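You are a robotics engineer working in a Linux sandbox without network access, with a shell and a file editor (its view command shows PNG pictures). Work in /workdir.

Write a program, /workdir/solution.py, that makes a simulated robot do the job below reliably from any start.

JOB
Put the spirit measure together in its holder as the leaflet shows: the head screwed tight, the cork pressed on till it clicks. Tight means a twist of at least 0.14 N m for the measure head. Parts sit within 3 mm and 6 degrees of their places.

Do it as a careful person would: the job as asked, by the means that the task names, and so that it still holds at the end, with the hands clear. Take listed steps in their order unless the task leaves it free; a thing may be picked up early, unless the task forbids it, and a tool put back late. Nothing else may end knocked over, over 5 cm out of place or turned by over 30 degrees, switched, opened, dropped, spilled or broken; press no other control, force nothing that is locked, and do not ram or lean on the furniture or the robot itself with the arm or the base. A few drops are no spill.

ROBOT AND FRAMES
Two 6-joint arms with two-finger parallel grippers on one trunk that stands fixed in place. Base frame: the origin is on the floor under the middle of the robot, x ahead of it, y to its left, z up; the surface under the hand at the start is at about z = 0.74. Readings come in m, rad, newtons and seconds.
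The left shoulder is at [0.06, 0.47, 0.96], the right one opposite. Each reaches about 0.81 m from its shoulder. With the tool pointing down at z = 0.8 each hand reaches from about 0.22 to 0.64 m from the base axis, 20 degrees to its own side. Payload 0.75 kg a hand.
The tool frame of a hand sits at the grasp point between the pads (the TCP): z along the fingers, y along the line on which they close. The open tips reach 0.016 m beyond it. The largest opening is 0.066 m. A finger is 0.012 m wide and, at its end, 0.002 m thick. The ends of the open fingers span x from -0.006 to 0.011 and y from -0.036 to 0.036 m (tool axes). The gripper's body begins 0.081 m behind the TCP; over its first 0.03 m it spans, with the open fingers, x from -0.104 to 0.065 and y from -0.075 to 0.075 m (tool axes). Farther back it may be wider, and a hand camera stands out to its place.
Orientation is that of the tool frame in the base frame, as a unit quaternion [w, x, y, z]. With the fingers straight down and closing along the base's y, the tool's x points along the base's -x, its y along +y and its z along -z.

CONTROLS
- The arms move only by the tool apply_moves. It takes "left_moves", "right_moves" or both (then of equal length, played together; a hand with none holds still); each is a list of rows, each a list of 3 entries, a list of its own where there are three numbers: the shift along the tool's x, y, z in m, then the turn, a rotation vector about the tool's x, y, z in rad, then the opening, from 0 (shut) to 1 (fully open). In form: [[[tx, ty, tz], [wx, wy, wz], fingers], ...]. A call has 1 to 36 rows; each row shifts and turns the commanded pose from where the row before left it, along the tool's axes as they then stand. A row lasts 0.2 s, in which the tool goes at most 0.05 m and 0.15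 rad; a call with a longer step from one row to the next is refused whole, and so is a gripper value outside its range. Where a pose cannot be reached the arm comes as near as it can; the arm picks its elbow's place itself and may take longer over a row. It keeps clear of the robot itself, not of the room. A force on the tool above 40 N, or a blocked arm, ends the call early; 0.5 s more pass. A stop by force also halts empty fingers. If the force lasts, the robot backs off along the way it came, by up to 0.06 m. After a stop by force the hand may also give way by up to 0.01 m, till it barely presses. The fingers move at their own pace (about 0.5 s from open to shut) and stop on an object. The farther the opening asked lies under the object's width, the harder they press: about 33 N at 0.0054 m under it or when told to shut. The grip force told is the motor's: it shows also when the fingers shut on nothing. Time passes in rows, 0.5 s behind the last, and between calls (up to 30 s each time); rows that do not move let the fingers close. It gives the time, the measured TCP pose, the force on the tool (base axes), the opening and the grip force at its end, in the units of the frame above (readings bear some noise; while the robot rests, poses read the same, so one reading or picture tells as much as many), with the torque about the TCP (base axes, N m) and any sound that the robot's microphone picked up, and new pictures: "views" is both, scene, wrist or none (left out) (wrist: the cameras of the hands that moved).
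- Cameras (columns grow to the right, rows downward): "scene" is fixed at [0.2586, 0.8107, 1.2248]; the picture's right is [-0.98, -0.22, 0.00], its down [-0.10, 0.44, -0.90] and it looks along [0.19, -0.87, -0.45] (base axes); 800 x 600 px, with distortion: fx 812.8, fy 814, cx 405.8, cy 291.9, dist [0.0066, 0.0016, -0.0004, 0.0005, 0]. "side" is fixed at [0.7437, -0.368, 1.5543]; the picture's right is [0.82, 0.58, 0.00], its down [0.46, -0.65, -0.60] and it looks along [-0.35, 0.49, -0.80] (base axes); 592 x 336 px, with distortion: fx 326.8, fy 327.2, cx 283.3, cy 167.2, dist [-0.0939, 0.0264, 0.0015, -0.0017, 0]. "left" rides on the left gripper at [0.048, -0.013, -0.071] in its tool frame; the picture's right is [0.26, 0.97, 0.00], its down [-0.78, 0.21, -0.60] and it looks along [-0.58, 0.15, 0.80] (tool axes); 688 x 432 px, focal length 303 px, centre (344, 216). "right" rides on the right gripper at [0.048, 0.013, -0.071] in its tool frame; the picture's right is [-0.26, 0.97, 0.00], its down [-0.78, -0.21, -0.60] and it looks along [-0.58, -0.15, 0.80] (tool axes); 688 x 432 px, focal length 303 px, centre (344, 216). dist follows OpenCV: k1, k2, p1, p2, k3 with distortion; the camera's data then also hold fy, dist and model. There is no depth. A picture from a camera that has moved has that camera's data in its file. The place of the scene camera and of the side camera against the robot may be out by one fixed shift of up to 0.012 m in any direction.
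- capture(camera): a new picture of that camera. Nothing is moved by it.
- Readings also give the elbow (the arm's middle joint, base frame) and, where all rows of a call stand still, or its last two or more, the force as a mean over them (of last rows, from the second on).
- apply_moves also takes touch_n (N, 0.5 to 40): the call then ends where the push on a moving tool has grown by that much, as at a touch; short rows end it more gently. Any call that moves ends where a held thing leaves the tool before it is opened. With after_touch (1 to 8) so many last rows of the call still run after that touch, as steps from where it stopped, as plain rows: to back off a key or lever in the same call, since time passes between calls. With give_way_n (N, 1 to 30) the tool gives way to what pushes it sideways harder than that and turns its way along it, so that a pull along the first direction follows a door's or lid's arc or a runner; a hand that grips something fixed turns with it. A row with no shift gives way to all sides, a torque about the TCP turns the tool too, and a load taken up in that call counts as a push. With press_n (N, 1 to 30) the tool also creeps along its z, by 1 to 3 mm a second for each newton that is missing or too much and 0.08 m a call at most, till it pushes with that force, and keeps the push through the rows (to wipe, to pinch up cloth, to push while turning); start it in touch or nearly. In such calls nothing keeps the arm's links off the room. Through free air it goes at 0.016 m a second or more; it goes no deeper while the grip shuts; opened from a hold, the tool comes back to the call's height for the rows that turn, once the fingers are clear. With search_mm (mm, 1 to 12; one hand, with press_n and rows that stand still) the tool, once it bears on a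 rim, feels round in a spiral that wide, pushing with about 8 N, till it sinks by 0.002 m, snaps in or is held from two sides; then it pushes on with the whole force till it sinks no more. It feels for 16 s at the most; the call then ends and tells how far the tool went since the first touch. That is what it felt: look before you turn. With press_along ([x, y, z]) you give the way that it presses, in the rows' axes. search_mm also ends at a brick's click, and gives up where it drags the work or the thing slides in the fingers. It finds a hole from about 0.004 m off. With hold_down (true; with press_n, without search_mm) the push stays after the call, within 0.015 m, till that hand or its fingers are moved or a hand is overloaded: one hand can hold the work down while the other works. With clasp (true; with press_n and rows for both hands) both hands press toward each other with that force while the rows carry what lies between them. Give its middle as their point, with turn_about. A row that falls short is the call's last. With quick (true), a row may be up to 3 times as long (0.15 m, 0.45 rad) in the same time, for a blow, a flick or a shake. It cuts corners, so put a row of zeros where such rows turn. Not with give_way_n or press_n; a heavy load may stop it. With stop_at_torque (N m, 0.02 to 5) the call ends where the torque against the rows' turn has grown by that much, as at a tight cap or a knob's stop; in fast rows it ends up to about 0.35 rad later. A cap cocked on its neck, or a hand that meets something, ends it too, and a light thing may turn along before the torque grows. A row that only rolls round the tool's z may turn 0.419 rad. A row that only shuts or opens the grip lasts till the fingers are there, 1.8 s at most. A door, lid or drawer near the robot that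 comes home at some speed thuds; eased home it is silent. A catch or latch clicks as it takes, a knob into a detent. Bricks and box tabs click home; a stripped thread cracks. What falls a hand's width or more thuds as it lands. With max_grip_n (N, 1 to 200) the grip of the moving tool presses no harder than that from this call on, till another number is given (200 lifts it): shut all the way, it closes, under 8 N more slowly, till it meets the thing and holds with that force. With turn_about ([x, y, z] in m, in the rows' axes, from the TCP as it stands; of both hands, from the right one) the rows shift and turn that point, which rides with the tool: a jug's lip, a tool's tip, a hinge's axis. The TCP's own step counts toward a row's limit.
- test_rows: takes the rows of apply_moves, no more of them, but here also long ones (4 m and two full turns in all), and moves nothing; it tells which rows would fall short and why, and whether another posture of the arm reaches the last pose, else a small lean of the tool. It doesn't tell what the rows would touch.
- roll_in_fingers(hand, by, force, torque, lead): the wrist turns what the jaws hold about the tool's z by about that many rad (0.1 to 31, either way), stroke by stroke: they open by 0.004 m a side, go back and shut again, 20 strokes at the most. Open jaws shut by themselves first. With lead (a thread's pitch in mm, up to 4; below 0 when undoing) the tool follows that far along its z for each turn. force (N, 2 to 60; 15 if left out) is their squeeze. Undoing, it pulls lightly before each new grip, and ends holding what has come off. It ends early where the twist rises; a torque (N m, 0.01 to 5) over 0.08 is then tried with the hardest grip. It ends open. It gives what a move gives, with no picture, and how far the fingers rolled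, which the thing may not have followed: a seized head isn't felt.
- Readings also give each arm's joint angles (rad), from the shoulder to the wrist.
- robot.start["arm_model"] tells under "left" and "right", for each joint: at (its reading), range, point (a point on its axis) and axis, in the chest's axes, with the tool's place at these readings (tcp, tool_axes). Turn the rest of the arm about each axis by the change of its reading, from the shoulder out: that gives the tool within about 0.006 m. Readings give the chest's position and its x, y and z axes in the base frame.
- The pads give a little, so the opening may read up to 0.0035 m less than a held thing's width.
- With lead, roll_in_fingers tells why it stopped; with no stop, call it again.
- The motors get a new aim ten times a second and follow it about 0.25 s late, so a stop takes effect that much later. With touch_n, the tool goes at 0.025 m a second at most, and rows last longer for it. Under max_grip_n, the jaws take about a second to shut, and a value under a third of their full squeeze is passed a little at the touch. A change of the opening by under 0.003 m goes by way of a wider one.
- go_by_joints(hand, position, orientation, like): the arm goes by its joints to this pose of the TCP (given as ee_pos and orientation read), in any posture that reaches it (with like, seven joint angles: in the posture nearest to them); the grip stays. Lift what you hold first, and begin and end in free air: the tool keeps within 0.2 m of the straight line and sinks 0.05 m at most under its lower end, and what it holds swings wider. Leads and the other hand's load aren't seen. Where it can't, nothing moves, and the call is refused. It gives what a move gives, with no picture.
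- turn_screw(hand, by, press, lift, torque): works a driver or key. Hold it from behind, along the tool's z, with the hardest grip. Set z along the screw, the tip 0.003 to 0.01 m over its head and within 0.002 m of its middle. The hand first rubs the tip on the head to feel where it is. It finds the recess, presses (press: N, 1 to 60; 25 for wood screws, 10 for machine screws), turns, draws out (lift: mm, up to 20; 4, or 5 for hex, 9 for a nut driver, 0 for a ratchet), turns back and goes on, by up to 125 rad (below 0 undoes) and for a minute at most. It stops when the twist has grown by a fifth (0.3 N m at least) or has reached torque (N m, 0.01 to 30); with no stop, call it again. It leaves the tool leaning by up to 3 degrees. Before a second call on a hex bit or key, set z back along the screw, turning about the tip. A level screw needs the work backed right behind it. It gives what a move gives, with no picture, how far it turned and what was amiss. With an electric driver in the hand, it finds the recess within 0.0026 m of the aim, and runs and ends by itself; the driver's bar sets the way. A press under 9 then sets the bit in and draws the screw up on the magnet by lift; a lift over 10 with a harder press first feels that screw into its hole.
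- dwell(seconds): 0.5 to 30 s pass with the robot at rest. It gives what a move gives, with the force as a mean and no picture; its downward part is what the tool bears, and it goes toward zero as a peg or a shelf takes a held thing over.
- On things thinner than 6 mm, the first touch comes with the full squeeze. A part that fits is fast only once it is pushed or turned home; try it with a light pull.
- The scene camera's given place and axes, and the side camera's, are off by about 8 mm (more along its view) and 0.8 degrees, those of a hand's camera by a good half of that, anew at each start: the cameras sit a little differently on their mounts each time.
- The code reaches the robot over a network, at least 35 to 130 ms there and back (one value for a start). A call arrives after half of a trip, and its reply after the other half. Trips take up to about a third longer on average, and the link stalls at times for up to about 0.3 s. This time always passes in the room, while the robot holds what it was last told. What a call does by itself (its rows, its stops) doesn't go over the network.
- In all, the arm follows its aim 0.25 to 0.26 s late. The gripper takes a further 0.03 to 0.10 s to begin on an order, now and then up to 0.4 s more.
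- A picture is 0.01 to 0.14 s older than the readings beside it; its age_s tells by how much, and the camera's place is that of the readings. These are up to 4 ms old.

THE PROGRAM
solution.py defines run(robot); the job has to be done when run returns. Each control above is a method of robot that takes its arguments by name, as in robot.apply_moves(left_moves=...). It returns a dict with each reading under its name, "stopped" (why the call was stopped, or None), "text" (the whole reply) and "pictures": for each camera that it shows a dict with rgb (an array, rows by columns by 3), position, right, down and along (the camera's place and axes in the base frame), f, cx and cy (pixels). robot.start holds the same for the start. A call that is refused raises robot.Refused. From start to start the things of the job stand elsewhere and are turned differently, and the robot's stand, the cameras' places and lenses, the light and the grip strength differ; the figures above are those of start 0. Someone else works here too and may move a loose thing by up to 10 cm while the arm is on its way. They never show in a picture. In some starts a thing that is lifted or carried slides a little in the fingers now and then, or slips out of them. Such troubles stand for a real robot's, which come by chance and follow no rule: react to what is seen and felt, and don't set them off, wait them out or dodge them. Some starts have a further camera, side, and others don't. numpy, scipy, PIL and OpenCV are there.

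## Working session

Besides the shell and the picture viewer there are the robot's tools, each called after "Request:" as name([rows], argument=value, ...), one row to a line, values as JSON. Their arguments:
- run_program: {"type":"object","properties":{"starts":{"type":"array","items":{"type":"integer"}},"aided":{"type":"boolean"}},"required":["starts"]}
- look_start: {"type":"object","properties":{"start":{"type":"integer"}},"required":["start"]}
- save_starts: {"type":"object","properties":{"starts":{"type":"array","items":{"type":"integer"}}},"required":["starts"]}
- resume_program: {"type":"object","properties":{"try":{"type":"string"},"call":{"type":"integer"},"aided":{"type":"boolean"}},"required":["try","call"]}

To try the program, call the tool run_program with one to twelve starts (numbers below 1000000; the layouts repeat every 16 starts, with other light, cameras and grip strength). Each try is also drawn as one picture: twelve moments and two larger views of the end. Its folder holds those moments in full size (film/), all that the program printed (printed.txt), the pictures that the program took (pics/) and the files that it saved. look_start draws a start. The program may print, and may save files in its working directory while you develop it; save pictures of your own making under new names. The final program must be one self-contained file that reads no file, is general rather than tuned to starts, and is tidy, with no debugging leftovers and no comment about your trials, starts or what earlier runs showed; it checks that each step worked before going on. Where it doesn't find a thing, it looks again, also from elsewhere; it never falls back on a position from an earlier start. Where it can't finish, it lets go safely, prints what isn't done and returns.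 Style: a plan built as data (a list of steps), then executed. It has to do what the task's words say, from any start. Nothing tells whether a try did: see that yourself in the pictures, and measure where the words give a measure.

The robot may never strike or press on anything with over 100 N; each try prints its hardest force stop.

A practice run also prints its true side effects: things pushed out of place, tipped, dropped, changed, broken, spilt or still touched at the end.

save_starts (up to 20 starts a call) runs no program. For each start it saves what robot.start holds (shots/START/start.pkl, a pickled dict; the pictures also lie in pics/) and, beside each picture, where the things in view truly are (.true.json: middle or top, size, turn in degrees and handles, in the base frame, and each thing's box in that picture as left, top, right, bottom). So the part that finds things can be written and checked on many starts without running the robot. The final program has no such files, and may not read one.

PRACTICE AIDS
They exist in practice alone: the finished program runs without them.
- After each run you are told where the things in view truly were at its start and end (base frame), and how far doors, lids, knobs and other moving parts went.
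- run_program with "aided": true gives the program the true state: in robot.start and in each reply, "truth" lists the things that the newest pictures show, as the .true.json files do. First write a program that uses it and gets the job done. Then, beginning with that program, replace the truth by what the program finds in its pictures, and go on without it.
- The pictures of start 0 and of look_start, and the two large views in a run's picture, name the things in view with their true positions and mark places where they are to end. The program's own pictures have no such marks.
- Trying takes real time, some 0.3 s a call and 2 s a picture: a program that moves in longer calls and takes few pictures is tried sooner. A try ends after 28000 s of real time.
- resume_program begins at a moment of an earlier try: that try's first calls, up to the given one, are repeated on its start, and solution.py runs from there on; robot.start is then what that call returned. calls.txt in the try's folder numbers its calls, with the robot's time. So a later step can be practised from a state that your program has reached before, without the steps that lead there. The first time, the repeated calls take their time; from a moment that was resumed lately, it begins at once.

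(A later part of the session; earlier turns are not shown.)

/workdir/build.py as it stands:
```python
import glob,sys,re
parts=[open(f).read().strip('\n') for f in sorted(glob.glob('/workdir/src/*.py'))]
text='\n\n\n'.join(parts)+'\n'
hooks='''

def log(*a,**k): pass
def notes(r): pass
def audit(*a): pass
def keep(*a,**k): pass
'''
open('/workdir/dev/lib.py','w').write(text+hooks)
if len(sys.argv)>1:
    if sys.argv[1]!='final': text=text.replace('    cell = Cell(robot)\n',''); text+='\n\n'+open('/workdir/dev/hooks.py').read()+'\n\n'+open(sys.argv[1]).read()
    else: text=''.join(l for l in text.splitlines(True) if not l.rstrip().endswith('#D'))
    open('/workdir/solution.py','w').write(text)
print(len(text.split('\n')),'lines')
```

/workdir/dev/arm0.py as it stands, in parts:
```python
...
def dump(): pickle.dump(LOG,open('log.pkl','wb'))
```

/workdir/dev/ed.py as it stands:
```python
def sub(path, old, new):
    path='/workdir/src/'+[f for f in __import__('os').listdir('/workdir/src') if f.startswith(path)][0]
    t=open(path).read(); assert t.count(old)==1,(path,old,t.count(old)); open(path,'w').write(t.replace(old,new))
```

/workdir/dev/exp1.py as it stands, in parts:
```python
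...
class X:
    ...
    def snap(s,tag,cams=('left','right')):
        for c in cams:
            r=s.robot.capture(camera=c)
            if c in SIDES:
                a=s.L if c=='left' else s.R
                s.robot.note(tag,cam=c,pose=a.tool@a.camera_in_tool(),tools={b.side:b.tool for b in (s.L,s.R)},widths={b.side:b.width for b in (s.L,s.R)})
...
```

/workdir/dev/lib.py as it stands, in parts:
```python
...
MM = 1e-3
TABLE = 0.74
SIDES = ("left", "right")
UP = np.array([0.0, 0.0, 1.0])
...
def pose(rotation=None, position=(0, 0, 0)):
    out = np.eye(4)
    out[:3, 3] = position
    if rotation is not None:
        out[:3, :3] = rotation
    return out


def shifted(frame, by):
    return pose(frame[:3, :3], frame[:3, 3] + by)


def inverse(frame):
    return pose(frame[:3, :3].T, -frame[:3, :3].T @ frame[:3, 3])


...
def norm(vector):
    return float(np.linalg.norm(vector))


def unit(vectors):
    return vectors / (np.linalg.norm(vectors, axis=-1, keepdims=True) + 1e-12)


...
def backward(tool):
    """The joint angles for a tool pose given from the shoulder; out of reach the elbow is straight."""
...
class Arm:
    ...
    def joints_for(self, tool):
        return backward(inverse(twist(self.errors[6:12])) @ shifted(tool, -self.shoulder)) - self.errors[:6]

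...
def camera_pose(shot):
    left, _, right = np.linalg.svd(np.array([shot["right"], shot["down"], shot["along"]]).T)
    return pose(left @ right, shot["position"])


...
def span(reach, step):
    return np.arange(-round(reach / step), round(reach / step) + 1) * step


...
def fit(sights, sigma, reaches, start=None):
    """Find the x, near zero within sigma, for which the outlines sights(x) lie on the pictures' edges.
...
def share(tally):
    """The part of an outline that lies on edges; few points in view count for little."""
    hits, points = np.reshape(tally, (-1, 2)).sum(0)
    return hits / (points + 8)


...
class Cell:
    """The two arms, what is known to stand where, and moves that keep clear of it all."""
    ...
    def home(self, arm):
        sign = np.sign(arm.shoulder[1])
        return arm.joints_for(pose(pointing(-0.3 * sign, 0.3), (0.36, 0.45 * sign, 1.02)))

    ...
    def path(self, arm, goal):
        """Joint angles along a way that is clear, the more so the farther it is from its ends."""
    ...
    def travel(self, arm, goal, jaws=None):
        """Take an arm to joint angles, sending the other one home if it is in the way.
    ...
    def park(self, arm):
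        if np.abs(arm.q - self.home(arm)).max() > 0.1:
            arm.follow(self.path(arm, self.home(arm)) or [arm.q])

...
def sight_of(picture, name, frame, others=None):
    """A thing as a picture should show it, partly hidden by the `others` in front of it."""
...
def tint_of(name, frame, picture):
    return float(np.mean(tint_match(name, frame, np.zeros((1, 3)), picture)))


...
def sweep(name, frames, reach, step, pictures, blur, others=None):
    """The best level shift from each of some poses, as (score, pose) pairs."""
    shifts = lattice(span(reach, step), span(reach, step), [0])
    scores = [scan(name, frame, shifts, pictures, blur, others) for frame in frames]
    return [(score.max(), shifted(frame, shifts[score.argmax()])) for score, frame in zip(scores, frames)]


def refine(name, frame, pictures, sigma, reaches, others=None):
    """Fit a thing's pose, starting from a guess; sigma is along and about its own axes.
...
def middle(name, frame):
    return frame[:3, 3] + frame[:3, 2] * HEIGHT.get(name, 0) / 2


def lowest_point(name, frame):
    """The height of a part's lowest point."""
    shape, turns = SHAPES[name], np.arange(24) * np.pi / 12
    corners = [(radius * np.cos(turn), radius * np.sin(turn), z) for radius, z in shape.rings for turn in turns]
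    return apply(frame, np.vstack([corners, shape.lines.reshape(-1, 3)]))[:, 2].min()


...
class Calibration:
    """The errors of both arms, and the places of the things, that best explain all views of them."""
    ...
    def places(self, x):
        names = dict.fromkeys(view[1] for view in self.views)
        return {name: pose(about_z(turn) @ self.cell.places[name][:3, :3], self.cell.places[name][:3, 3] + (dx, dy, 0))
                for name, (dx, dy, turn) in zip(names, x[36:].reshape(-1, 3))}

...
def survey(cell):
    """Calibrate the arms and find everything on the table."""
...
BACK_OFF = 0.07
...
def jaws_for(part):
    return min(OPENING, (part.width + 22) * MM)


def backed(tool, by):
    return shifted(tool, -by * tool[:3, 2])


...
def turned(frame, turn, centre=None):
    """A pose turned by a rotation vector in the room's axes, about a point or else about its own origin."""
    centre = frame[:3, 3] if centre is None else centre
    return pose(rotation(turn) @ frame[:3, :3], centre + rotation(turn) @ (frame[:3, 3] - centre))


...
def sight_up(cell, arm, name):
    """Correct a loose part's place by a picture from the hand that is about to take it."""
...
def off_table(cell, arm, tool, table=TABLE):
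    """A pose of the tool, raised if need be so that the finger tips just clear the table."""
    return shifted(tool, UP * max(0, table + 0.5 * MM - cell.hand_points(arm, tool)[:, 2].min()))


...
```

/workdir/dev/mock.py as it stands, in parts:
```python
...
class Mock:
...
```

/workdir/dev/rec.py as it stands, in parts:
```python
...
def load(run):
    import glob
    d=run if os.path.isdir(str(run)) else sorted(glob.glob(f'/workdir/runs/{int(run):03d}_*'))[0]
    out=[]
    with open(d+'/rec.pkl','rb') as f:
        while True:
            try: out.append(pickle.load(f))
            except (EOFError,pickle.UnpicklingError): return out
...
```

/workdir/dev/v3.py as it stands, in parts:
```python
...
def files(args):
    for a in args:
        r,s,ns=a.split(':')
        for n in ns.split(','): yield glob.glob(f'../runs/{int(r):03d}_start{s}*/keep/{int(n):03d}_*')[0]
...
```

View /workdir/pics/a.png

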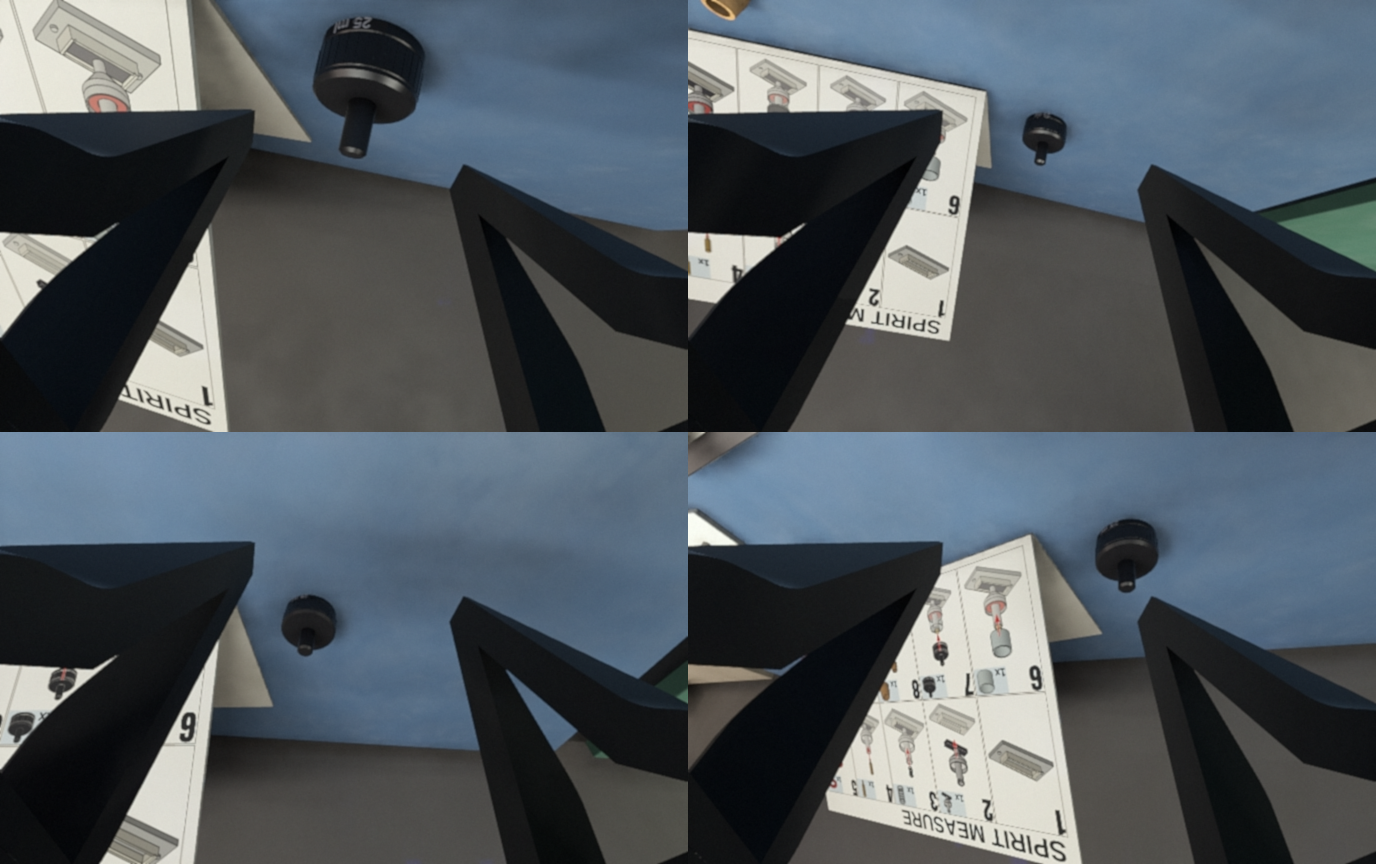

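```bash
cd /workdir; cat src/70_calibrate.py; sed -n 1,75p src/30_vision.py; cat runs/034_start78/pics/324_left.json; ls runs/034_start78/pics | grep png | head -30 | tr '\n' ' '; grep -n capture runs/034_start78/calls.txt | head -24 | tr '\n' ' '; cat dev/mock.py | head -40
```

```text
# ---------------------------------------------------------------- calibration on the holder

ERROR_SIGMA = np.array([0.015, 0.015, 0.015, 0.04, 0.04, 0.04] + [0.005] * 3 + [0.008, 0.012, 0.006] + [0.005] * 3 + [0.01] * 3)
VIEW_NOISE = np.array([0.2 * MM] * 3 + [0.002] * 3)
VIEWS_PER_ARM = 6


def holder_guesses(pictures):
    """Where the holder may be, the likeliest place first."""
    tiles = [standing(*spot) for spot in lattice(np.arange(0.3, 0.7, 0.08), span(0.4, 0.08), np.arange(12) * np.pi / 12)]
    found = []
    for picture in pictures:
        for frame in peaks(sweep("holder", tiles, 0.04, 0.004, [picture], 2.0), 4, 0.03):
            frame, _, tally = refine("holder", frame, [picture], [0.01] * 3 + [0.02, 0.02, 0.2], [5, 4, 3, 2])
            found.append((share(tally), standing(*frame[:2, 3], bearing(frame[:3, 0]))))
    return peaks(found, 5, 0.04)


def see_holder(picture, guess, reach):
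    """The holder's pose in a hand camera's frame and its covariance, or None if it doesn't show."""
    turns = [guess @ pose(about_z(turn)) for turn in span(3 * reach, 0.06)]
    frames = [shifted(turned, UP * height) for turned in turns for height in span(reach / 3, 0.006)]
    best = None
    for frame in peaks(sweep("holder", frames, reach, 0.002, [picture], 2.5), 3, 0.002):
        frame, information, tally = refine("holder", frame, [picture], [0.02] * 3 + [0.1] * 3, [6, 5, 4, 3, 2, 2])
        if best is None or share(tally) > best[0]:
            best = share(tally), inverse(picture.pose) @ frame, np.linalg.inv(information) + np.diag(VIEW_NOISE ** 2)
    return best[1:] if best[0] > 0.5 else None


def see_fingers(arm, pictures):
    """How the camera sits on the hand, from the open fingers in its pictures, and the covariance of that."""
    def sights(x):
        return [Sight(picture, FINGER_EDGES[sign], inverse(arm.mount @ twist(x)) @ pose(None, (0, sign * OPENING / 2, 0)))
                for picture in pictures for sign in (-1, 1)]

    shifts = lattice(span(0.013, 0.0008), span(0.013, 0.0008), span(0.014, 0.002))
    scores = 0
    for sight in sights(np.zeros(6)):
        scores = scores + sight.trace(10).match(shifts, 2.5)[0]
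    starts = peaks([(scores[k], pose(None, -shifts[k])) for k in np.argsort(-scores)[:200]], 3, 0.003)
    fits = [fit(sights, ERROR_SIGMA[12:], [6, 4, 3, 2, 2], np.r_[start[:3, 3], 0, 0, 0]) for start in starts]
    x, information, _ = max(fits, key=lambda result: share(result[2]))
    return x, np.linalg.inv(information) * len(pictures)


def mismatch(camera, place, seen):
    off = inverse(camera @ seen) @ place
    return np.r_[off[:3, 3], rotation_vector(off[:3, :3])]


def whitener(covariance):
    return np.linalg.inv(np.linalg.cholesky(covariance))


class Calibration:
    """The errors of both arms, and the places of the things, that best explain all views of them."""

    def __init__(self, cell):
        self.cell, self.views, self.fingers = cell, [], {}
        self.information = np.diag(1 / np.tile(ERROR_SIGMA, 2) ** 2)

    def columns(self, arm):
        first = 18 * self.cell.arms.index(arm)
        return slice(first, first + 18)

    def places(self, x):
        names = dict.fromkeys(view[1] for view in self.views)
        return {name: pose(about_z(turn) @ self.cell.places[name][:3, :3], self.cell.places[name][:3, 3] + (dx, dy, 0))
                for name, (dx, dy, turn) in zip(names, x[36:].reshape(-1, 3))}

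    def residuals(self, x):
        places, rows = self.places(x), [x[:36] / np.tile(ERROR_SIGMA, 2), x[36:]]
        for arm, (mount, covariance) in self.fingers.items():
            rows.append(whitener(covariance) @ (x[self.columns(arm)][12:] - mount))
        cameras = {p: p.arm.camera_at(p.q, x[self.columns(p.arm)]) for p in {view[0] for view in self.views}}
        for picture, name, seen, weight in self.views:
            off = weight @ mismatch(cameras[picture], places[name], seen)
            rows.append(off * np.sqrt(np.log1p(off @ off / 16) / (off @ off / 16 + 1e-12)))
        return np.concatenate(rows)

    def solve(self):
        x = np.r_[self.cell.arms[0].errors, self.cell.arms[1].errors, np.zeros(3 * len({view[1] for view in self.views}))]
        result = least_squares(self.residuals, x, x_scale=0.01, max_nfev=12, ftol=1e-3)
        self.information = result.jac.T @ result.jac
        for arm in self.cell.arms:
            arm.errors = result.x[self.columns(arm)]
        self.cell.places.update(self.places(result.x))

    def add_landmark(self, name, pictures):
        """Take in the views of a thing that stands on the table; its turn counts for nothing, its size for little."""
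        for picture, frame, information, score in judge(name, self.cell.places[name], pictures, self.cell.places):
            if score > 0.4:
                eye = inverse(frame) @ picture.pose[:, 3]
                covariance = np.eye(6)
                covariance[:3, :3] = np.linalg.inv(information)[:3, :3] + np.outer(eye[:3], eye[:3]) * 0.02 ** 2
                covariance[:3, :3] += np.eye(3) * (0.4 * MM) ** 2
                self.views.append((picture, name, inverse(picture.pose) @ frame, whitener(covariance)))

    def next_view(self, arm, plain):
        """The viewpoint that tells the most; a plain one has the holder in the middle of the picture."""
        holder = self.cell.places["holder"]
        doubt = np.linalg.inv(self.information)[self.columns(arm), self.columns(arm)]

        def gain(q):
            seen = inverse(arm.camera_at(q)) @ holder
            slopes = slopes_of(lambda errors: mismatch(arm.camera_at(q, errors), holder, seen), arm.errors)
            slopes = slopes / VIEW_NOISE[:, None] / (seen[2, 3] / 0.2) ** 2
            return np.linalg.slogdet(np.eye(6) + slopes @ doubt @ slopes.T)[1] - 0.7 * np.abs(q - arm.q).max()

        options = self.cell.viewpoints(arm, holder[:3, 3], (0.19, 0.32), 300, (0, 0.7), 0.1 if plain else 0.4)
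        q = max(options, key=gain, default=None)
        if q is None:
            raise Trouble(f"the {arm.side} hand cannot look at the holder")
        return q

    def views_of(self, arm):
        return [view[0] for view in self.views if view[0].arm is arm]

    def add_view(self, arm):
        first = not self.views_of(arm)
        self.cell.travel(arm, self.next_view(arm, first))
        picture = self.cell.picture(arm.side)
        seen = see_holder(picture, self.cell.places["holder"], 0.05 if first else 0.02)
        if seen:
            self.views.append((picture, "holder", seen[0], whitener(seen[1])))
            self.fingers[arm] = see_fingers(arm, [view.masked(robot=False) for view in self.views_of(arm)[-4:]])
            self.solve()
            picture.update()
        return bool(seen)

    def run(self):
        """Find the holder, and look at it from all round with both hands."""
        cell = self.cell
        for arm in cell.arms:
            arm.grip(OPENING)
        fixed = [cell.picture(name, shot) for name, shot in cell.robot.start["pictures"].items() if name not in SIDES]
        for guess in holder_guesses(fixed):
            cell.places["holder"] = guess
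            arm = cell.arms[int(guess[1, 3] < 0)]
            cell.park(arm.partner)
            if any(self.add_view(arm) for _ in range(2)):
                break
        else:
            raise Trouble("the holder is not to be seen")
        for arm in (arm, arm.partner):
            cell.park(arm.partner)
            for _ in range(3 * VIEWS_PER_ARM):
                if len(self.views_of(arm)) < VIEWS_PER_ARM:
                    self.add_view(arm)
            if len(self.views_of(arm)) < VIEWS_PER_ARM:
                raise Trouble(f"the {arm.side} camera does not make out the holder")
# ---------------------------------------------------------------- pictures and outlines

WIRE_RADIUS = 0.6 * MM


def camera_pose(shot):
    left, _, right = np.linalg.svd(np.array([shot["right"], shot["down"], shot["along"]]).T)
    return pose(left @ right, shot["position"])


def sample(image, pixels, outside=0.0):
    """The image's values at an array of (column, row) places."""
    count = pixels.size // 2
    places = np.zeros((count // 256 + 1, 256, 2), np.float32)
    places.reshape(-1, 2)[:count] = np.clip(pixels.reshape(-1, 2), -99, 9999)
    values = cv2.remap(image, places, None, cv2.INTER_LINEAR, borderValue=(outside,) * 4)
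    return values.reshape((-1,) + image.shape[2:])[:count].reshape(pixels.shape[:-1] + image.shape[2:])


def lattice(*axes):
    return np.stack(np.meshgrid(*axes, indexing="ij"), -1).reshape(-1, len(axes)).astype(float)


def span(reach, step):
    return np.arange(-round(reach / step), round(reach / step) + 1) * step


class Picture:
    """A picture, its camera's pose, and how near the robot itself comes at each pixel."""

    def __init__(self, shot):
        self.focal = np.float32([shot["f"], shot.get("fy", shot["f"])])
        self.centre = np.float32([shot["cx"], shot["cy"]]) - 0.5
        rgb = np.ascontiguousarray(shot["rgb"])
        if "dist" in shot:
            lens = np.vstack([np.c_[np.diag(self.focal), self.centre], UP])
            rgb = cv2.undistort(rgb, lens, np.array(shot["dist"], float))
        self.image = cv2.GaussianBlur(rgb.astype(np.float32), (0, 0), 0.7)
        self.pose = camera_pose(shot)
        self.cover = np.full(rgb.shape[:2], 9.0, np.float32)
        self.arm, self.postures, self.maps = None, {}, {}

    def pixels(self, seen):
        """Pixels of points given in the camera's frame."""
        return seen[..., :2] / np.maximum(seen[..., 2:], 0.005) * self.focal + self.centre

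    def shows(self, seen):
        return (seen[..., 2] > 0.02) & (sample(self.cover, self.pixels(seen), -999.0) > seen[..., 2])

    def update(self):
        """Set the camera's pose, and what the robot hides, by the arms' present calibration."""
        if self.arm:
            self.pose = self.arm.camera_at(self.q)
        self.cover[:], self.maps = 9.0, {}
        for arm, (q, jaws) in self.postures.items():
            self.hide_behind(apply(arm.tool_at(q), hand_hulls(arm.side, jaws)))
            if arm is not self.arm:
                self.hide_behind(limb_hulls(arm, q))
        return self

    @property
    def q(self):
        return self.postures[self.arm][0]

    def moved(self, camera):
        """The same picture, taken to be from another pose of its camera."""
        other = copy.copy(self)
        other.pose = camera
        return other

    def masked(self, hulls=(), robot=True):
        """The same picture with more of it hidden, or with the robot in plain view."""
        other = copy.copy(self)
        other.cover, other.maps = np.where(robot, self.cover, np.float32(9)), {}
        other.hide_behind(hulls)
{"position": [0.5389, 0.1594, 0.8254], "right": [-0.006, 0.9747, -0.2234], "down": [0.0891, 0.223, 0.9707], "along": [0.996, -0.014, -0.0881], "f": 303.2, "cx": 344.0, "cy": 216.0, "age_s": 0.041}000_left.png 000_right.png 000_scene.png 000_side.png 006_right.png 009_right.png 011_right.png 014_right.png 016_right.png 019_right.png 023_left.png 026_left.png 028_left.png 030_left.png 033_left.png 035_left.png 038_left.png 040_left.png 042_left.png 045_left.png 047_left.png 051_right.png 054_right.png 056_right.png 059_right.png 061_right.png 064_right.png 066_right.png 086_right.png 088_right.png 5:5 12.3 s capture 7:7 17.6 s capture 9:9 21.6 s capture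 11:11 24.2 s capture 13:13 27.0 s capture 15:15 30.6 s capture 18:18 40.5 s capture 20:20 44.7 s capture 22:22 47.0 s capture 24:24 49.4 s capture 26:26 52.2 s capture 28:28 55.1 s capture 30:30 58.6 s capture 32:32 61.3 s capture 34:34 63.5 s capture 36:36 67.0 s capture 38:38 69.5 s capture 41:41 74.8 s capture 43:43 77.8 s capture 45:45 81.1 s capture 47:47 84.0 s capture 49:49 86.8 s capture 51:51 116.7 s capture 53:53 118.3 s capture """dev only: kinematic stand-in for the robot"""
import pickle, numpy as np, lib
from lib import *
class Mock:
    class Refused(Exception): pass
    def __init__(s,start=0):
        s.start=pickle.load(open(f'/workdir/shots/{start}/start.pkl','rb')); s.t=0; s.A={k:Arm(s,k) for k in SIDES}; s.q={k:s.A[k].q.copy() for k in SIDES}; s.aim={k:s.A[k].aim.copy() for k in SIDES}; s.w={k:.066 for k in SIDES}; s.rows=0; s.calls=0
    def reply(s,pics=()):
        r=dict(s.start,stopped=None,text='',time=round(s.t,1),pictures={k:s.start['pictures'][k] for k in pics}); s.calls+=1
        for k in SIDES:
            r[k+'_ee_pos']=np.round(forward(s.q[k])[:3,3]+s.A[k].shoulder,4); r[k+'_joint angles']=np.round(np.insert(s.q[k]*([-1,1,1,-1,1,-1] if k=='left' else 1),2,0),3); r[k+'_grip_width']=s.w[k]
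        return r
    def apply_moves(s,**kw):
        for k in SIDES:
            for t,w,g in kw.get(k+'_moves',()):
                s.aim[k]=s.aim[k]@twist(np.r_[t,w]); c=backward(s.aim[k]); s.t+=.2; s.rows+=1
                if c[2]<.25 or c[4]<.1 or c[1]>1.22: print('MOCK limit',k,c)
                c=c-DROOP*.8; s.q[k]=np.clip(s.q[k],c-BACKLASH*1.25,c+BACKLASH*1.25); s.w[k]=g*.066
        s.t+=.6; return s.reply()
    def capture(s,camera): return s.reply([camera])
```

```bash
cd /workdir/dev; cat > rp.py <<'E'
"""dev only: rebuild the calibration of a final-build try from its saved pictures"""
import lib, mock, snap, json, glob, sys, os, cv2, numpy as np
from lib import *
np.set_printoptions(precision=3,suppress=True,linewidth=200)
def shot(f):
    d=json.load(open(f[:-4]+'.json')); d['rgb']=cv2.imread(f)[:,:,::-1].copy(); return d
def take_picture(cell,f):
    side='left' if 'left' in f[-9:] else 'right'; arm=cell.arms[SIDES.index(side)]; s=shot(f)
    arm.q=backward(shifted(camera_pose(s)@inverse(arm.mount),-arm.shoulder)); arm.partner.q=cell.home(arm.partner)
    return Cell.picture(cell,side,s)
def rebuild(run,start):
    out=f'/tmp/rp_{os.path.basename(run)}_check.pkl'
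    if os.path.exists(out): return snap.load(out)
    m=mock.Mock(start); cell=Cell(m); files=[f for f in sorted(glob.glob(run+'/pics/*.png')) if '/000_' not in f]
    cell.travel=lambda *a,**k:None; cell.park=lambda a:None
    def picture(camera,s=None): return Cell.picture(cell,camera,s) if s else take_picture(cell,files.pop(0))
    cell.picture=picture; Calibration.next_view=lambda *a:None
    lib.look_around=lambda *a:[take_picture(cell,files.pop(0)) for _ in range(10)]
    survey(cell)
    del cell.travel,cell.park,cell.picture
    snap.dump(cell,out); return cell
E
echo
```

```text
(no output)
```

Request:
save_starts(starts=[78])

```text
shots/78: start.pkl, pics/000_scene.true.json, pics/000_right.true.json, pics/000_left.true.json, pics/000_side.true.json
```

```bash
cd /workdir/dev; cat > y2.py <<'E'
from rp import *
run='/workdir/runs/034_start78'
cell=rebuild(run,78)
print({k:v[:2,3] for k,v in cell.places.items()}); print([a.errors for a in cell.arms])
for n in ('324_left','326_left','328_left','330_left','337_left','339_left','341_left','353_left','355_left','368_left','386_left','388_left'):
    p=take_picture(cell,f'{run}/pics/{n}.png'); fr=cell.places['head']
    _,tally=0,0
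    best=None
    for dz in span(0.012,0.003):
        st=max(sweep('head',[shifted(fr,UP*dz)],0.012,0.001,[p],2.0,cell.places),key=lambda x:x[0])[1]
        f2,_,t=refine('head',st,[p],[.004]*3+[.03,.03,1e-4],[5,4,3,2],cell.places)
        if best is None or share(t)>best[0]: best=share(t),f2
    cell.picture=lambda side:p
    lib.log=lambda *a,**k:print('     ',*a)
    print(n,p.pose[:3,3],'free %.2f'%best[0],np.round((best[1]-fr)[:3,3]*1e3,1),best[1][:2,2],'tint %.2f'%tint_of('head',best[1],p))
    try: sight_up(cell,cell.arms[0],'head')
    except Lost: pass
    cell.places['head']=fr; del cell.picture
E
PYTHONPATH=.:$PYTHONPATH timeout 400 python y2.py
```

```text
{'holder': array([ 0.476, -0.118]), 'leaflet': array([ 0.669, -0.135]), 'board': array([ 0.541, -0.324]), 'seal': array([ 0.528, -0.384]), 'cork': array([ 0.611, -0.14 ]), 'head': array([0.675, 0.148]), 'plunger': array([ 0.474, -0.122]), 'chamber': array([0.433, 0.14 ]), 'body': array([ 0.562, -0.019]), 'spring': array([ 0.53 , -0.105])}
[array([-0.003,  0.024, -0.007,  0.017,  0.002,  0.008, -0.002,  0.002,  0.004, -0.015,  0.001, -0.001, -0.004,  0.005,  0.003, -0.007, -0.003, -0.001]), array([-0.01 ,  0.028, -0.013,  0.044,  0.034,  0.   ,  0.002, -0.002,  0.002,  0.009, -0.013, -0.002, -0.002,  0.   ,  0.006,  0.001, -0.005, -0.002])]
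324_left [0.539 0.156 0.827] free 0.71 [ 4.7  0.1 -5.7] [0.017 0.005] tint 0.84
        sight head 0.27 [-3.4  1.3 -0.4]
326_left [0.372 0.091 0.946] free 0.69 [ 8.7  0.6 -5.6] [0.011 0.003] tint 0.63
        sight head 0.58 [ 1.3 -0.6 -0.3]
328_left [0.496 0.173 0.974] free 0.65 [ 4.7 -0.6 -5.3] [0.011 0.009] tint 0.89
        sight head 0.5 [ 1.4  0.1 -0.7]
330_left [0.476 0.17  0.944] free 0.72 [ 4.1 -0.7 -4.3] [0.015 0.006] tint 0.73
        sight head 0.51 [ 1.5 -0.2 -0.9]
337_left [0.538 0.157 0.822] free 0.74 [ 4.7 -0.1 -5.8] [0.017 0.005] tint 0.82
        sight head 0.24 [-3.5  0.6 -1. ]
339_left [0.407 0.078 0.945] free 0.70 [ 7.3 -0.2 -5.6] [0.01  0.002] tint 0.61
        sight head 0.54 [ 0.4 -1.8 -0.1]
341_left [0.473 0.118 0.926] free 0.69 [ 5.1 -0.  -5.1] [0.016 0.004] tint 0.61
        sight head 0.49 [ 1.3 -0.4 -0.9]
353_left [0.535 0.154 0.821] free 0.75 [ 5.1  0.1 -5.8] [0.015 0.005] tint 0.68
        sight head 0.3 [-2.9  1.5 -1.4]
355_left [0.564 0.152 0.794] free 0.70 [ 4.7  0.3 -6.3] [0.015 0.005] tint 0.49
        sight head 0.25 [ 4.   0.4 -0.2]
368_left [0.538 0.156 0.829] free 0.75 [ 4.7  0.2 -5.6] [0.016 0.006] tint 0.76
        sight head 0.32 [ 0.5  1.1 -2.5]
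386_left [0.536 0.157 0.825] free 0.74 [ 4.8 -0.1 -5.8] [0.016 0.005] tint 0.83
        sight head 0.29 [-3.9  1.2 -0.5]
388_left [0.441 0.053 1.01 ] free 0.68 [ 5.4 -0.4 -4.6] [0.01  0.002] tint 0.75
        sight head 0.67 [ 1.7 -2.  -0.2]
```

```bash
cd /workdir/dev; cat > e43.py <<'E'
from ed import sub
sub('82','''    """Correct a loose part's place by a picture from the hand that is about to take it."""''',
'''    """Correct a loose part's place by a picture from the hand that is about to take it.

    Far from the holder the hand's height is less sure, so the part may be at another height where that fits clearly better.
    """''')
sub('82','''    frames = [turned(frame, UP * turn, middle(name, frame)) for turn in turns]

    def fitted(start):
        def moved(x):
            return shifted(turned(start, UP * x[3]), x[:3])

        x, _, tally = fit(lambda x: [sight_of(picture, name, moved(x), cell.places)],
                          [0.002, 0.002, 0.003 if name == "seal" else 0.0007, 0.05 if len(turns) > 1 else 1e-4], [5, 4, 3, 2])
        return share(tally) * min(1, 0.5 + tint_of(name, moved(x), picture)), moved(x)

    starts = [max(sweep(name, frames, within, 0.001, [picture], 2.0, cell.places), key=lambda pair: pair[0])[1]
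              for within in (0, 0.002, 0.005, 0.012)]
    score, place = max(map(fitted, starts), key=lambda pair: pair[0])
''','''
    def fitted(within, rise):
        frames = [shifted(turned(frame, UP * turn, middle(name, frame)), UP * rise) for turn in turns]
        start = max(sweep(name, frames, within, 0.001, [picture], 2.0, cell.places), key=lambda pair: pair[0])[1]

        def moved(x):
            return shifted(turned(start, UP * x[3]), x[:3])

        sigma = [0.002, 0.002, 0.003 if name == "seal" or rise else 0.0007, 0.05 if len(turns) > 1 else 1e-4]
        x, _, tally = fit(lambda x: [sight_of(picture, name, moved(x), cell.places)], sigma, [5, 4, 3, 2])
        return share(tally) * min(1, 0.5 + tint_of(name, moved(x), picture)) - 0.08 * bool(rise), moved(x)

    results = [fitted(within, 0) for within in (0, 0.002, 0.005, 0.012)]
    results += [fitted(0.012, rise * MM) for rise in (-7, -3.5, 3.5, 7)]
    score, place = max(results, key=lambda pair: pair[0])
''')
sub('85','''    cell.park(arm.partner)
    cell.travel(arm, arm.joints_for(backed(cell.places[name] @ choice.grasp, BACK_OFF)), jaws_for(part))
''','''    above_table = cell.places[name][2, 3] - TABLE
    cell.park(arm.partner)
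    cell.travel(arm, arm.joints_for(backed(cell.places[name] @ choice.grasp, BACK_OFF)), jaws_for(part))
''')
sub('85','''    table = lowest_point(name, cell.places[name])
    tool = off_table(cell, arm, cell.places[name] @ choice.grasp, table if abs(table - TABLE) < 0.004 else TABLE)
''','''    table = cell.places[name][2, 3] - above_table
    tool = off_table(cell, arm, cell.places[name] @ choice.grasp, table)
''')
sub('85','[:, 2].min() < TABLE + 0.005','[:, 2].min() < table + 0.005')
E
export PYTHONPATH=.:$PYTHONPATH OMP_NUM_THREADS=1; cp lib.py lib_old.py; python e43.py; cd ..; python build.py; cd dev
cat > y3.py <<'E'
import lib, lib_old, snap, glob, sys, time, numpy as np
from lib import *
np.set_printoptions(precision=1,suppress=True,linewidth=200)
n=0
for f in sorted(sum([glob.glob(g) for g in sys.argv[1:]],[])):
    out=[]
    for L in (lib_old,lib):
        D=snap.load(f,vars(L)); c=D['cell']; p=D['pictures'][0]; c.picture=lambda s:p; got=[]
        L.log=lambda *a:got.append(a); t=time.time()
        try: L.sight_up(c,p.arm,D['name'])
        except L.Lost: pass
        out.append(got[0][2:])
    n+=1
    if np.abs(out[0][1]-out[1][1]).max()>0.3 or out[0][0]<.3: print(f[14:25],f[31:],c.places[D['name']][:2,3]*1e3,'old',*out[0],'new',*out[1],flush=True)
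print(n,'in all; last took',round(time.time()-t,1))
E
(timeout 250 python y3.py '/workdir/runs/032*/keep/*sight_up*' > o1.txt 2>&1 &
timeout 250 python y3.py '/workdir/runs/028*/keep/*sight_up*' '/workdir/runs/033_start62/keep/*sight_up*' > o2.txt 2>&1 & wait); cat o1.txt o2.txt; timeout 100 python y2.py | grep sight
```

```text
2181 lines
032_start66 011_sight_up_spring.pkl [ 502.5 -102.4] old 0.03 [-11.4  -4.2   0. ] new 0.03 [-11.4  -4.2   0. ]
032_start72 011_sight_up_spring.pkl [347.5  68.5] old 0.07 [-12.    7.3   0. ] new 0.07 [-12.    7.3   0. ]
158 in all; last took 0.1
028_start50 003_sight_up_body.pkl [565.2  26.6] old 0.09 [ 6.7 10.2  0.6] new 0.09 [ 6.7 10.2  0.6]
028_start50 004_sight_up_body.pkl [562.  -36.3] old 0.4 [ 1.4 -1.2 -0.3] new 0.46 [ 0.9 -2.9  1.1]
028_start51 057_sight_up_cork.pkl [414.1 -66.4] old 0.03 [-3.  -3.3  0.1] new 0.03 [-3.  -3.3  0.1]
028_start55 036_sight_up_spring.pkl [621.4  75.8] old 0.49 [-1.2  1.5  0. ] new 0.52 [ 6.3 -2.5 -7.1]
028_start55 044_sight_up_plunger.pkl [ 504.3 -279.3] old 0.62 [ 2.   1.  -0.3] new 0.63 [ 5.2 -1.3 -3.6]
028_start55 051_sight_up_seal.pkl [ 451. -171.] old 0.54 [-1.6 -2.   7.2] new 0.68 [-2.  -3.7  9. ]
028_start58 011_sight_up_spring.pkl [501.8 -59.7] old 0.13 [-7.6 11.6 -0.1] new 0.13 [-7.6 11.6 -0.1]
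028_start58 077_sight_up_head.pkl [480.6  29.4] old 0.28 [ 1.4 -1.7  0.7] new 0.28 [ 1.4 -1.7  0.7]
028_start59 033_sight_up_chamber.pkl [318.3  80.8] old 0.05 [-2.6 -8.6 -0.1] new 0.05 [-2.6 -8.6 -0.1]
028_start60 010_sight_up_spring.pkl [ 510.1 -158.4] old 0.44 [ 0.2  0.4 -0.1] new 0.45 [ 1.1  2.6 -3.1]
033_start62 003_sight_up_spring.pkl [ 527.9 -104.3] old 0.33 [-0.3 -0.6 -0.2] new 0.34 [-2.7 -0.6  3.3]
033_start62 011_sight_up_body.pkl [ 476.8 -119.6] old 0.11 [-4.6  7.9  0. ] new 0.11 [-4.6  7.9  0. ]
033_start62 013_sight_up_body.pkl [566.  -92.1] old 0.2 [-3.9  4.5  0.3] new 0.2 [-3.9  4.5  0.3]
033_start62 016_sight_up_body.pkl [568.1 -97.3] old 0.25 [-3.6  4.1  0.5] new 0.25 [-3.6  4.1  0.5]
033_start62 018_sight_up_body.pkl [569.  -98.6] old 0.27 [-1.   2.  -0.3] new 0.27 [-1.   2.  -0.3]
033_start62 020_sight_up_body.pkl [569.6 -98.5] old 0.27 [-2.   1.1  0. ] new 0.27 [-2.   1.1  0. ]
033_start62 022_sight_up_body.pkl [569.7 -99.7] old 0.28 [-3.   1.6  0.6] new 0.28 [-3.   1.6  0.6]
033_start62 024_sight_up_body.pkl [569.3 -98.9] old 0.18 [-1.7  5.  -0.2] new 0.18 [-1.7  5.  -0.2]
190 in all; last took 0.1
        sight head 0.6 [ 5.2  0.2 -5.6]
        sight head 0.59 [ 8.4  0.6 -5.2]
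        sight head 0.54 [ 6.  -0.7 -6.5]
        sight head 0.62 [ 5.4 -0.7 -5.1]
        sight head 0.6 [ 5.2  0.  -5.7]
        sight head 0.62 [ 7.5 -0.1 -5.6]
        sight head 0.61 [ 5.1  0.  -4.5]
        sight head 0.64 [ 5.6  0.2 -5.8]
        sight head 0.57 [ 5.2  0.4 -6.1]
        sight head 0.62 [ 5.2  0.3 -5.4]
        sight head 0.61 [ 5.3  0.  -5.7]
        sight head 0.67 [ 1.7 -2.  -0.2]
```

```bash
cd /workdir; grep -n -A6 "FIT spring\|FIT plunger" runs/028_start55/log.txt | cut -c1-190; grep -n -A6 "FIT spring" runs/028_start60/log.txt | cut -c1-190; cd dev; cat > y4.py <<'E'
import lib, snap, glob, sys, time, numpy as np
from lib import *
np.set_printoptions(precision=2,suppress=True,linewidth=200)
for f in sorted(sum([glob.glob(g) for g in sys.argv[1:]],[])):
    D=snap.load(f); c=D['cell']; p=D['pictures'][0]; name=D['name']; frame=c.places[name]; row=[]
    for rise in span(0.009,0.003):
        st=max(sweep(name,[shifted(frame,UP*rise)],0.014,0.001,[p],2.0,c.places),key=lambda x:x[0])[1]
        x,_,t=fit(lambda x:[sight_of(p,name,shifted(st,x),c.places)],[.002,.002,.0007],[5,4,3,2]); row.append(share(t))
    print(f[14:25],f[31:],frame[:3,3],np.array(row))
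E
PYTHONPATH=.:$PYTHONPATH python y4.py '/workdir/runs/028_start55/keep/*sight_up_[sp][pl]*' '/workdir/runs/028_start60/keep/*sight_up_spring*' '/workdir/runs/033_start62/keep/*sight_up_spring*' '/workdir/runs/024_start30/keep/*sight_up_[hc][eo]*' '/workdir/runs/024_start29/keep/*sight_up_[sp][pl]*'
```

```text
135:FIT spring left 0.76 tilt 0.6 t 478.2
136-  sight spring 0.51 [0.  0.9 0.1]
137-  sight spring 0.62 [-0.5  0.3 -0.6]
138-  grip spring True 0.0112 19.8
139-  watch 25 [-0.2  -0.08  0.  ] own [-0.02  0.07  0.05]
140-  anchors 0/0 0/0 73/113 63/144 | spring 0.44 251/412 23/76 moved [ 0.4 -2.  -0.8] axis [-0.03  0.  ] size [0.8 0.6]
141-   TRUE spring [0.482, 0.079, 0.868] -98.0 1 err [ 0.8 -5.9 -0.9] body err [ 1.  -4.7  0. ] 0
--
156:FIT plunger right 0.29 tilt 0.73 t 532.3
157-  sight plunger 0.62 [ 2.   0.9 -0.3]
158-  sight plunger 0.66 [ 1.2 -0.3 -0.9]
159-  grip plunger True 0.0105 31.4
160-  watch 25 [-0.19  0.08  0.03] own [-0.04 -0.08  0.06]
161-  anchors 0/0 0/0 34/77 66/93 | plunger 0.68 51/68 25/30 moved [-2.9 -0.5  0.1] axis [0.01 0.04] size [3.1 0.7]
162-   TRUE plunger [0.475, 0.076, 0.869] 152.0 2 err [ 0.8 -5.9 -0.8] body err [ 1.  -5.7  0. ] 0
32:FIT spring right 0.35 tilt 0.35 t 165.9
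33-  sight spring 0.43 [ 0.2  0.4 -0.1]
34-  sight spring 0.54 [ 0.1 -0.1  0. ]
35-  grip spring True 0.011 17.8
36-  watch 25 [-0.08  0.19 -0.01] own [-0.06 -0.03  0.07]
37-  anchors 53/60 0/0 105/176 89/151 | spring 0.49 144/256 39/82 moved [-2.1 -0.4 -0.1] axis [-0.01 -0.01] size [0.3 0.2]
38-   TRUE spring [0.528, -0.069, 0.867] 142.0 1 err [-2.8 -0.3  0.1] body err [-3.5 -1.3  0. ] 0
024_start29 010_sight_up_spring.pkl [ 0.65 -0.14  0.74] [0.48 0.53 0.54 0.57 0.49 0.31 0.29]
024_start29 011_sight_up_spring.pkl [ 0.65 -0.13  0.74] [0.33 0.34 0.34 0.44 0.3  0.31 0.25]
024_start29 018_sight_up_plunger.pkl [ 0.61 -0.3   0.74] [0.56 0.68 0.7  0.73 0.6  0.55 0.25]
024_start29 019_sight_up_plunger.pkl [ 0.62 -0.3   0.74] [0.2  0.43 0.65 0.73 0.61 0.4  0.29]
024_start30 048_sight_up_head.pkl [0.68 0.15 0.74] [0.38 0.39 0.72 0.75 0.3  0.25 0.17]
024_start30 049_sight_up_head.pkl [0.68 0.15 0.74] [0.21 0.35 0.64 0.77 0.26 0.27 0.2 ]
024_start30 055_sight_up_head.pkl [ 0.48 -0.12  0.83] [0.22 0.37 0.75 0.77 0.79 0.39 0.26]
024_start30 058_sight_up_cork.pkl [ 0.61 -0.14  0.74] [0.35 0.47 0.81 0.81 0.69 0.39 0.29]
024_start30 059_sight_up_cork.pkl [ 0.61 -0.14  0.74] [0.29 0.39 0.8  0.8  0.66 0.25 0.24]
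024_start30 065_sight_up_head.pkl [ 0.48 -0.12  0.83] [0.24 0.41 0.75 0.76 0.42 0.43 0.22]
028_start55 036_sight_up_spring.pkl [0.62 0.08 0.74] [0.58 0.54 0.51 0.49 0.53 0.43 0.35]
028_start55 037_sight_up_spring.pkl [0.62 0.08 0.74] [0.46 0.54 0.5  0.58 0.36 0.3  0.3 ]
028_start55 044_sight_up_plunger.pkl [ 0.5  -0.28  0.74] [0.65 0.63 0.72 0.62 0.43 0.39 0.28]
028_start55 045_sight_up_plunger.pkl [ 0.5  -0.28  0.74] [0.44 0.57 0.74 0.66 0.42 0.37 0.28]
028_start60 010_sight_up_spring.pkl [ 0.51 -0.16  0.74] [0.32 0.35 0.3  0.44 0.48 0.31 0.38]
028_start60 011_sight_up_spring.pkl [ 0.51 -0.16  0.74] [0.4  0.39 0.38 0.55 0.45 0.38 0.28]
033_start62 002_sight_up_spring.pkl [ 0.53 -0.1   0.74] [0.34 0.4  0.43 0.4  0.41 0.34 0.34]
033_start62 003_sight_up_spring.pkl [ 0.53 -0.1   0.74] [0.53 0.34 0.41 0.37 0.48 0.4  0.31]
```

```bash
cd /workdir/dev; cat > e44.py <<'E'
from ed import sub
sub('82','''    results += [fitted(0.012, rise * MM) for rise in (-7, -3.5, 3.5, 7)]
''','''    if name != "spring":
        results += [fitted(0.012, rise * MM) for rise in (-7, -3.5, 3.5, 7)]
''')
sub('82','''so the part may be at another height where that fits clearly better.
''','''so the part may be at another height where that fits clearly better.
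    The spring's outline is too vague to tell that.
''')
sub('85','[:, 2].min() < table + 0.005','[:, 2].min() < max(table, TABLE) + 0.005')
E
export PYTHONPATH=.:$PYTHONPATH OMP_NUM_THREADS=1; python e44.py; cd ..; python build.py; echo
```

```text
2183 lines
```

Request:
save_starts(starts=[75,76,77,80])

```text
shots/75: start.pkl, pics/000_scene.true.json, pics/000_right.true.json, pics/000_left.true.json, pics/000_side.true.json
shots/76: start.pkl, pics/000_scene.true.json, pics/000_right.true.json, pics/000_left.true.json, pics/000_side.true.json
shots/77: start.pkl, pics/000_scene.true.json, pics/000_right.true.json, pics/000_left.true.json, pics/000_side.true.json
shots/80: start.pkl, pics/000_scene.true.json, pics/000_right.true.json, pics/000_left.true.json, pics/000_side.true.json
```

```bash
cd /workdir/dev; cat > y5.py <<'E'
from rp import *
import lib_old
st,name=int(sys.argv[1]),sys.argv[2]
run=f'/workdir/runs/034_start{st}'
cell=rebuild(run,st); fr=cell.places[name]; print(st,name,fr[:3,3]); k=0
for f in [f for f in sorted(glob.glob(run+'/pics/*.png')) if '/000_' not in f][22:]:
    d=json.load(open(f[:-4]+'.json')); ray=fr[:3,3]-d['position']
    if norm(ray)>0.24 or unit(ray)@d['along']<.8: continue
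    p=take_picture(cell,f); cell.picture=lambda side:p; out=[]
    for L in (lib_old,lib):
        got=[]; L.log=lambda *a:got.append(a)
        try: L.sight_up(cell,p.arm,name)
        except L.Lost: pass
        cell.places[name]=fr; out+=got[0][2:]
    del cell.picture; print('  ',f[-14:],round(norm(ray),2),*out,flush=True); k+=1
    if k>9: break
E
export PYTHONPATH=.:$PYTHONPATH OMP_NUM_THREADS=1
( (timeout 120 python y5.py 75 head; timeout 120 python y5.py 77 body) > o1.txt 2>&1 & (timeout 120 python y5.py 76 head; timeout 120 python y5.py 80 cork) > o2.txt 2>&1 & wait); cat o1.txt o2.txt
```

```text
75 head [0.564 0.332 0.74 ]
   s/069_left.png 0.24 0.6 [ 0.2 -1.1 -0.2] 0.6 [ 0.2 -1.1 -0.2]
   s/320_left.png 0.17 0.59 [ 0.1 -0.5 -0.1] 0.59 [ 0.1 -0.5 -0.1]
   s/322_left.png 0.13 0.04 [ 9.   5.7 -0.2] 0.04 [ 9.   5.7 -0.2]
   s/335_left.png 0.16 0.04 [ 4.2 -6.5 -0. ] 0.04 [ 4.2 -6.5 -0. ]
   s/337_left.png 0.13 0.04 [ -6.4 -10.4   0.1] 0.04 [ -6.4 -10.4   0.1]
77 body [0.554 0.204 0.74 ]
   s/066_left.png 0.22 0.06 [-7.4  1.5  0.1] 0.06 [-7.4  1.5  0.1]
   s/363_left.png 0.23 0.06 [ 2.8 11.1  0. ] 0.06 [ 2.8 11.1  0. ]
   s/365_left.png 0.21 0.04 [-5.6  1.2  0. ] 0.04 [-5.6  1.2  0. ]
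76 head [0.6   0.232 0.74 ]
   s/264_left.png 0.2 0.64 [-1.2 -0.1 -1. ] 0.64 [-1.2 -0.1 -1. ]
   s/311_left.png 0.16 0.76 [-0.1  0.4 -0.7] 0.76 [-0.1  0.4 -0.7]
   s/313_left.png 0.12 0.75 [ 0.   0.2 -1.4] 0.75 [ 0.   0.2 -1.4]
80 cork [ 0.537 -0.013  0.74 ]
   s/077_left.png 0.23 0.12 [-5.9  1.3  0.1] 0.12 [-5.9  1.3  0.1]
   s/084_left.png 0.23 0.29 [-1.3  1.1 -0.2] 0.29 [-1.3  1.1 -0.2]
   s/097_left.png 0.22 0.05 [ 7.2 12.   0. ] 0.05 [ 7.2 12.   0. ]
   s/109_left.png 0.21 0.09 [ 5.2  1.3 -0. ] 0.09 [ 5.2  1.3 -0. ]
   s/331_left.png 0.23 0.08 [2.2 1.8 0. ] 0.08 [2.2 1.8 0. ]
   s/340_left.png 0.23 0.12 [  7.1 -13.9   0.4] 0.12 [  7.1 -13.9   0.4]
   s/378_left.png 0.24 0.05 [  7.7 -11.4   0. ] 0.05 [  7.7 -11.4   0. ]
   /512_right.png 0.16 0.01 [-8.3 10.8 -0.1] 0.01 [-8.3 10.8 -0.1]
   /525_right.png 0.2 0.03 [-11.7 -12.5  -0.1] 0.03 [-11.7 -12.5  -0.1]
```

```bash
cd /workdir; cp -r src src_035; python build.py final; python dev/lint.py | grep -v "unused local"; md5sum solution.py; cd dev; export PYTHONPATH=.:$PYTHONPATH; timeout 300 python t11.py 9 2>&1 | tail -11
```

```text
2134 lines
undefined set()
unused {'run', 'finger_edges'}
unread attrs set()
long []
5f19a34fc4ee5e39766064f8435071a7  solution.py
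Done: find the holder and the parts.
Done: clear the holder.
Done: stand the body in the holder.
Done: drop the spring in.
Done: put the plunger in.
Done: lay the seal in.
Done: put the chamber on.
Done: put the head on.
Stopped: the cork does not click. Not done: press the cork on.
1224 1890
```

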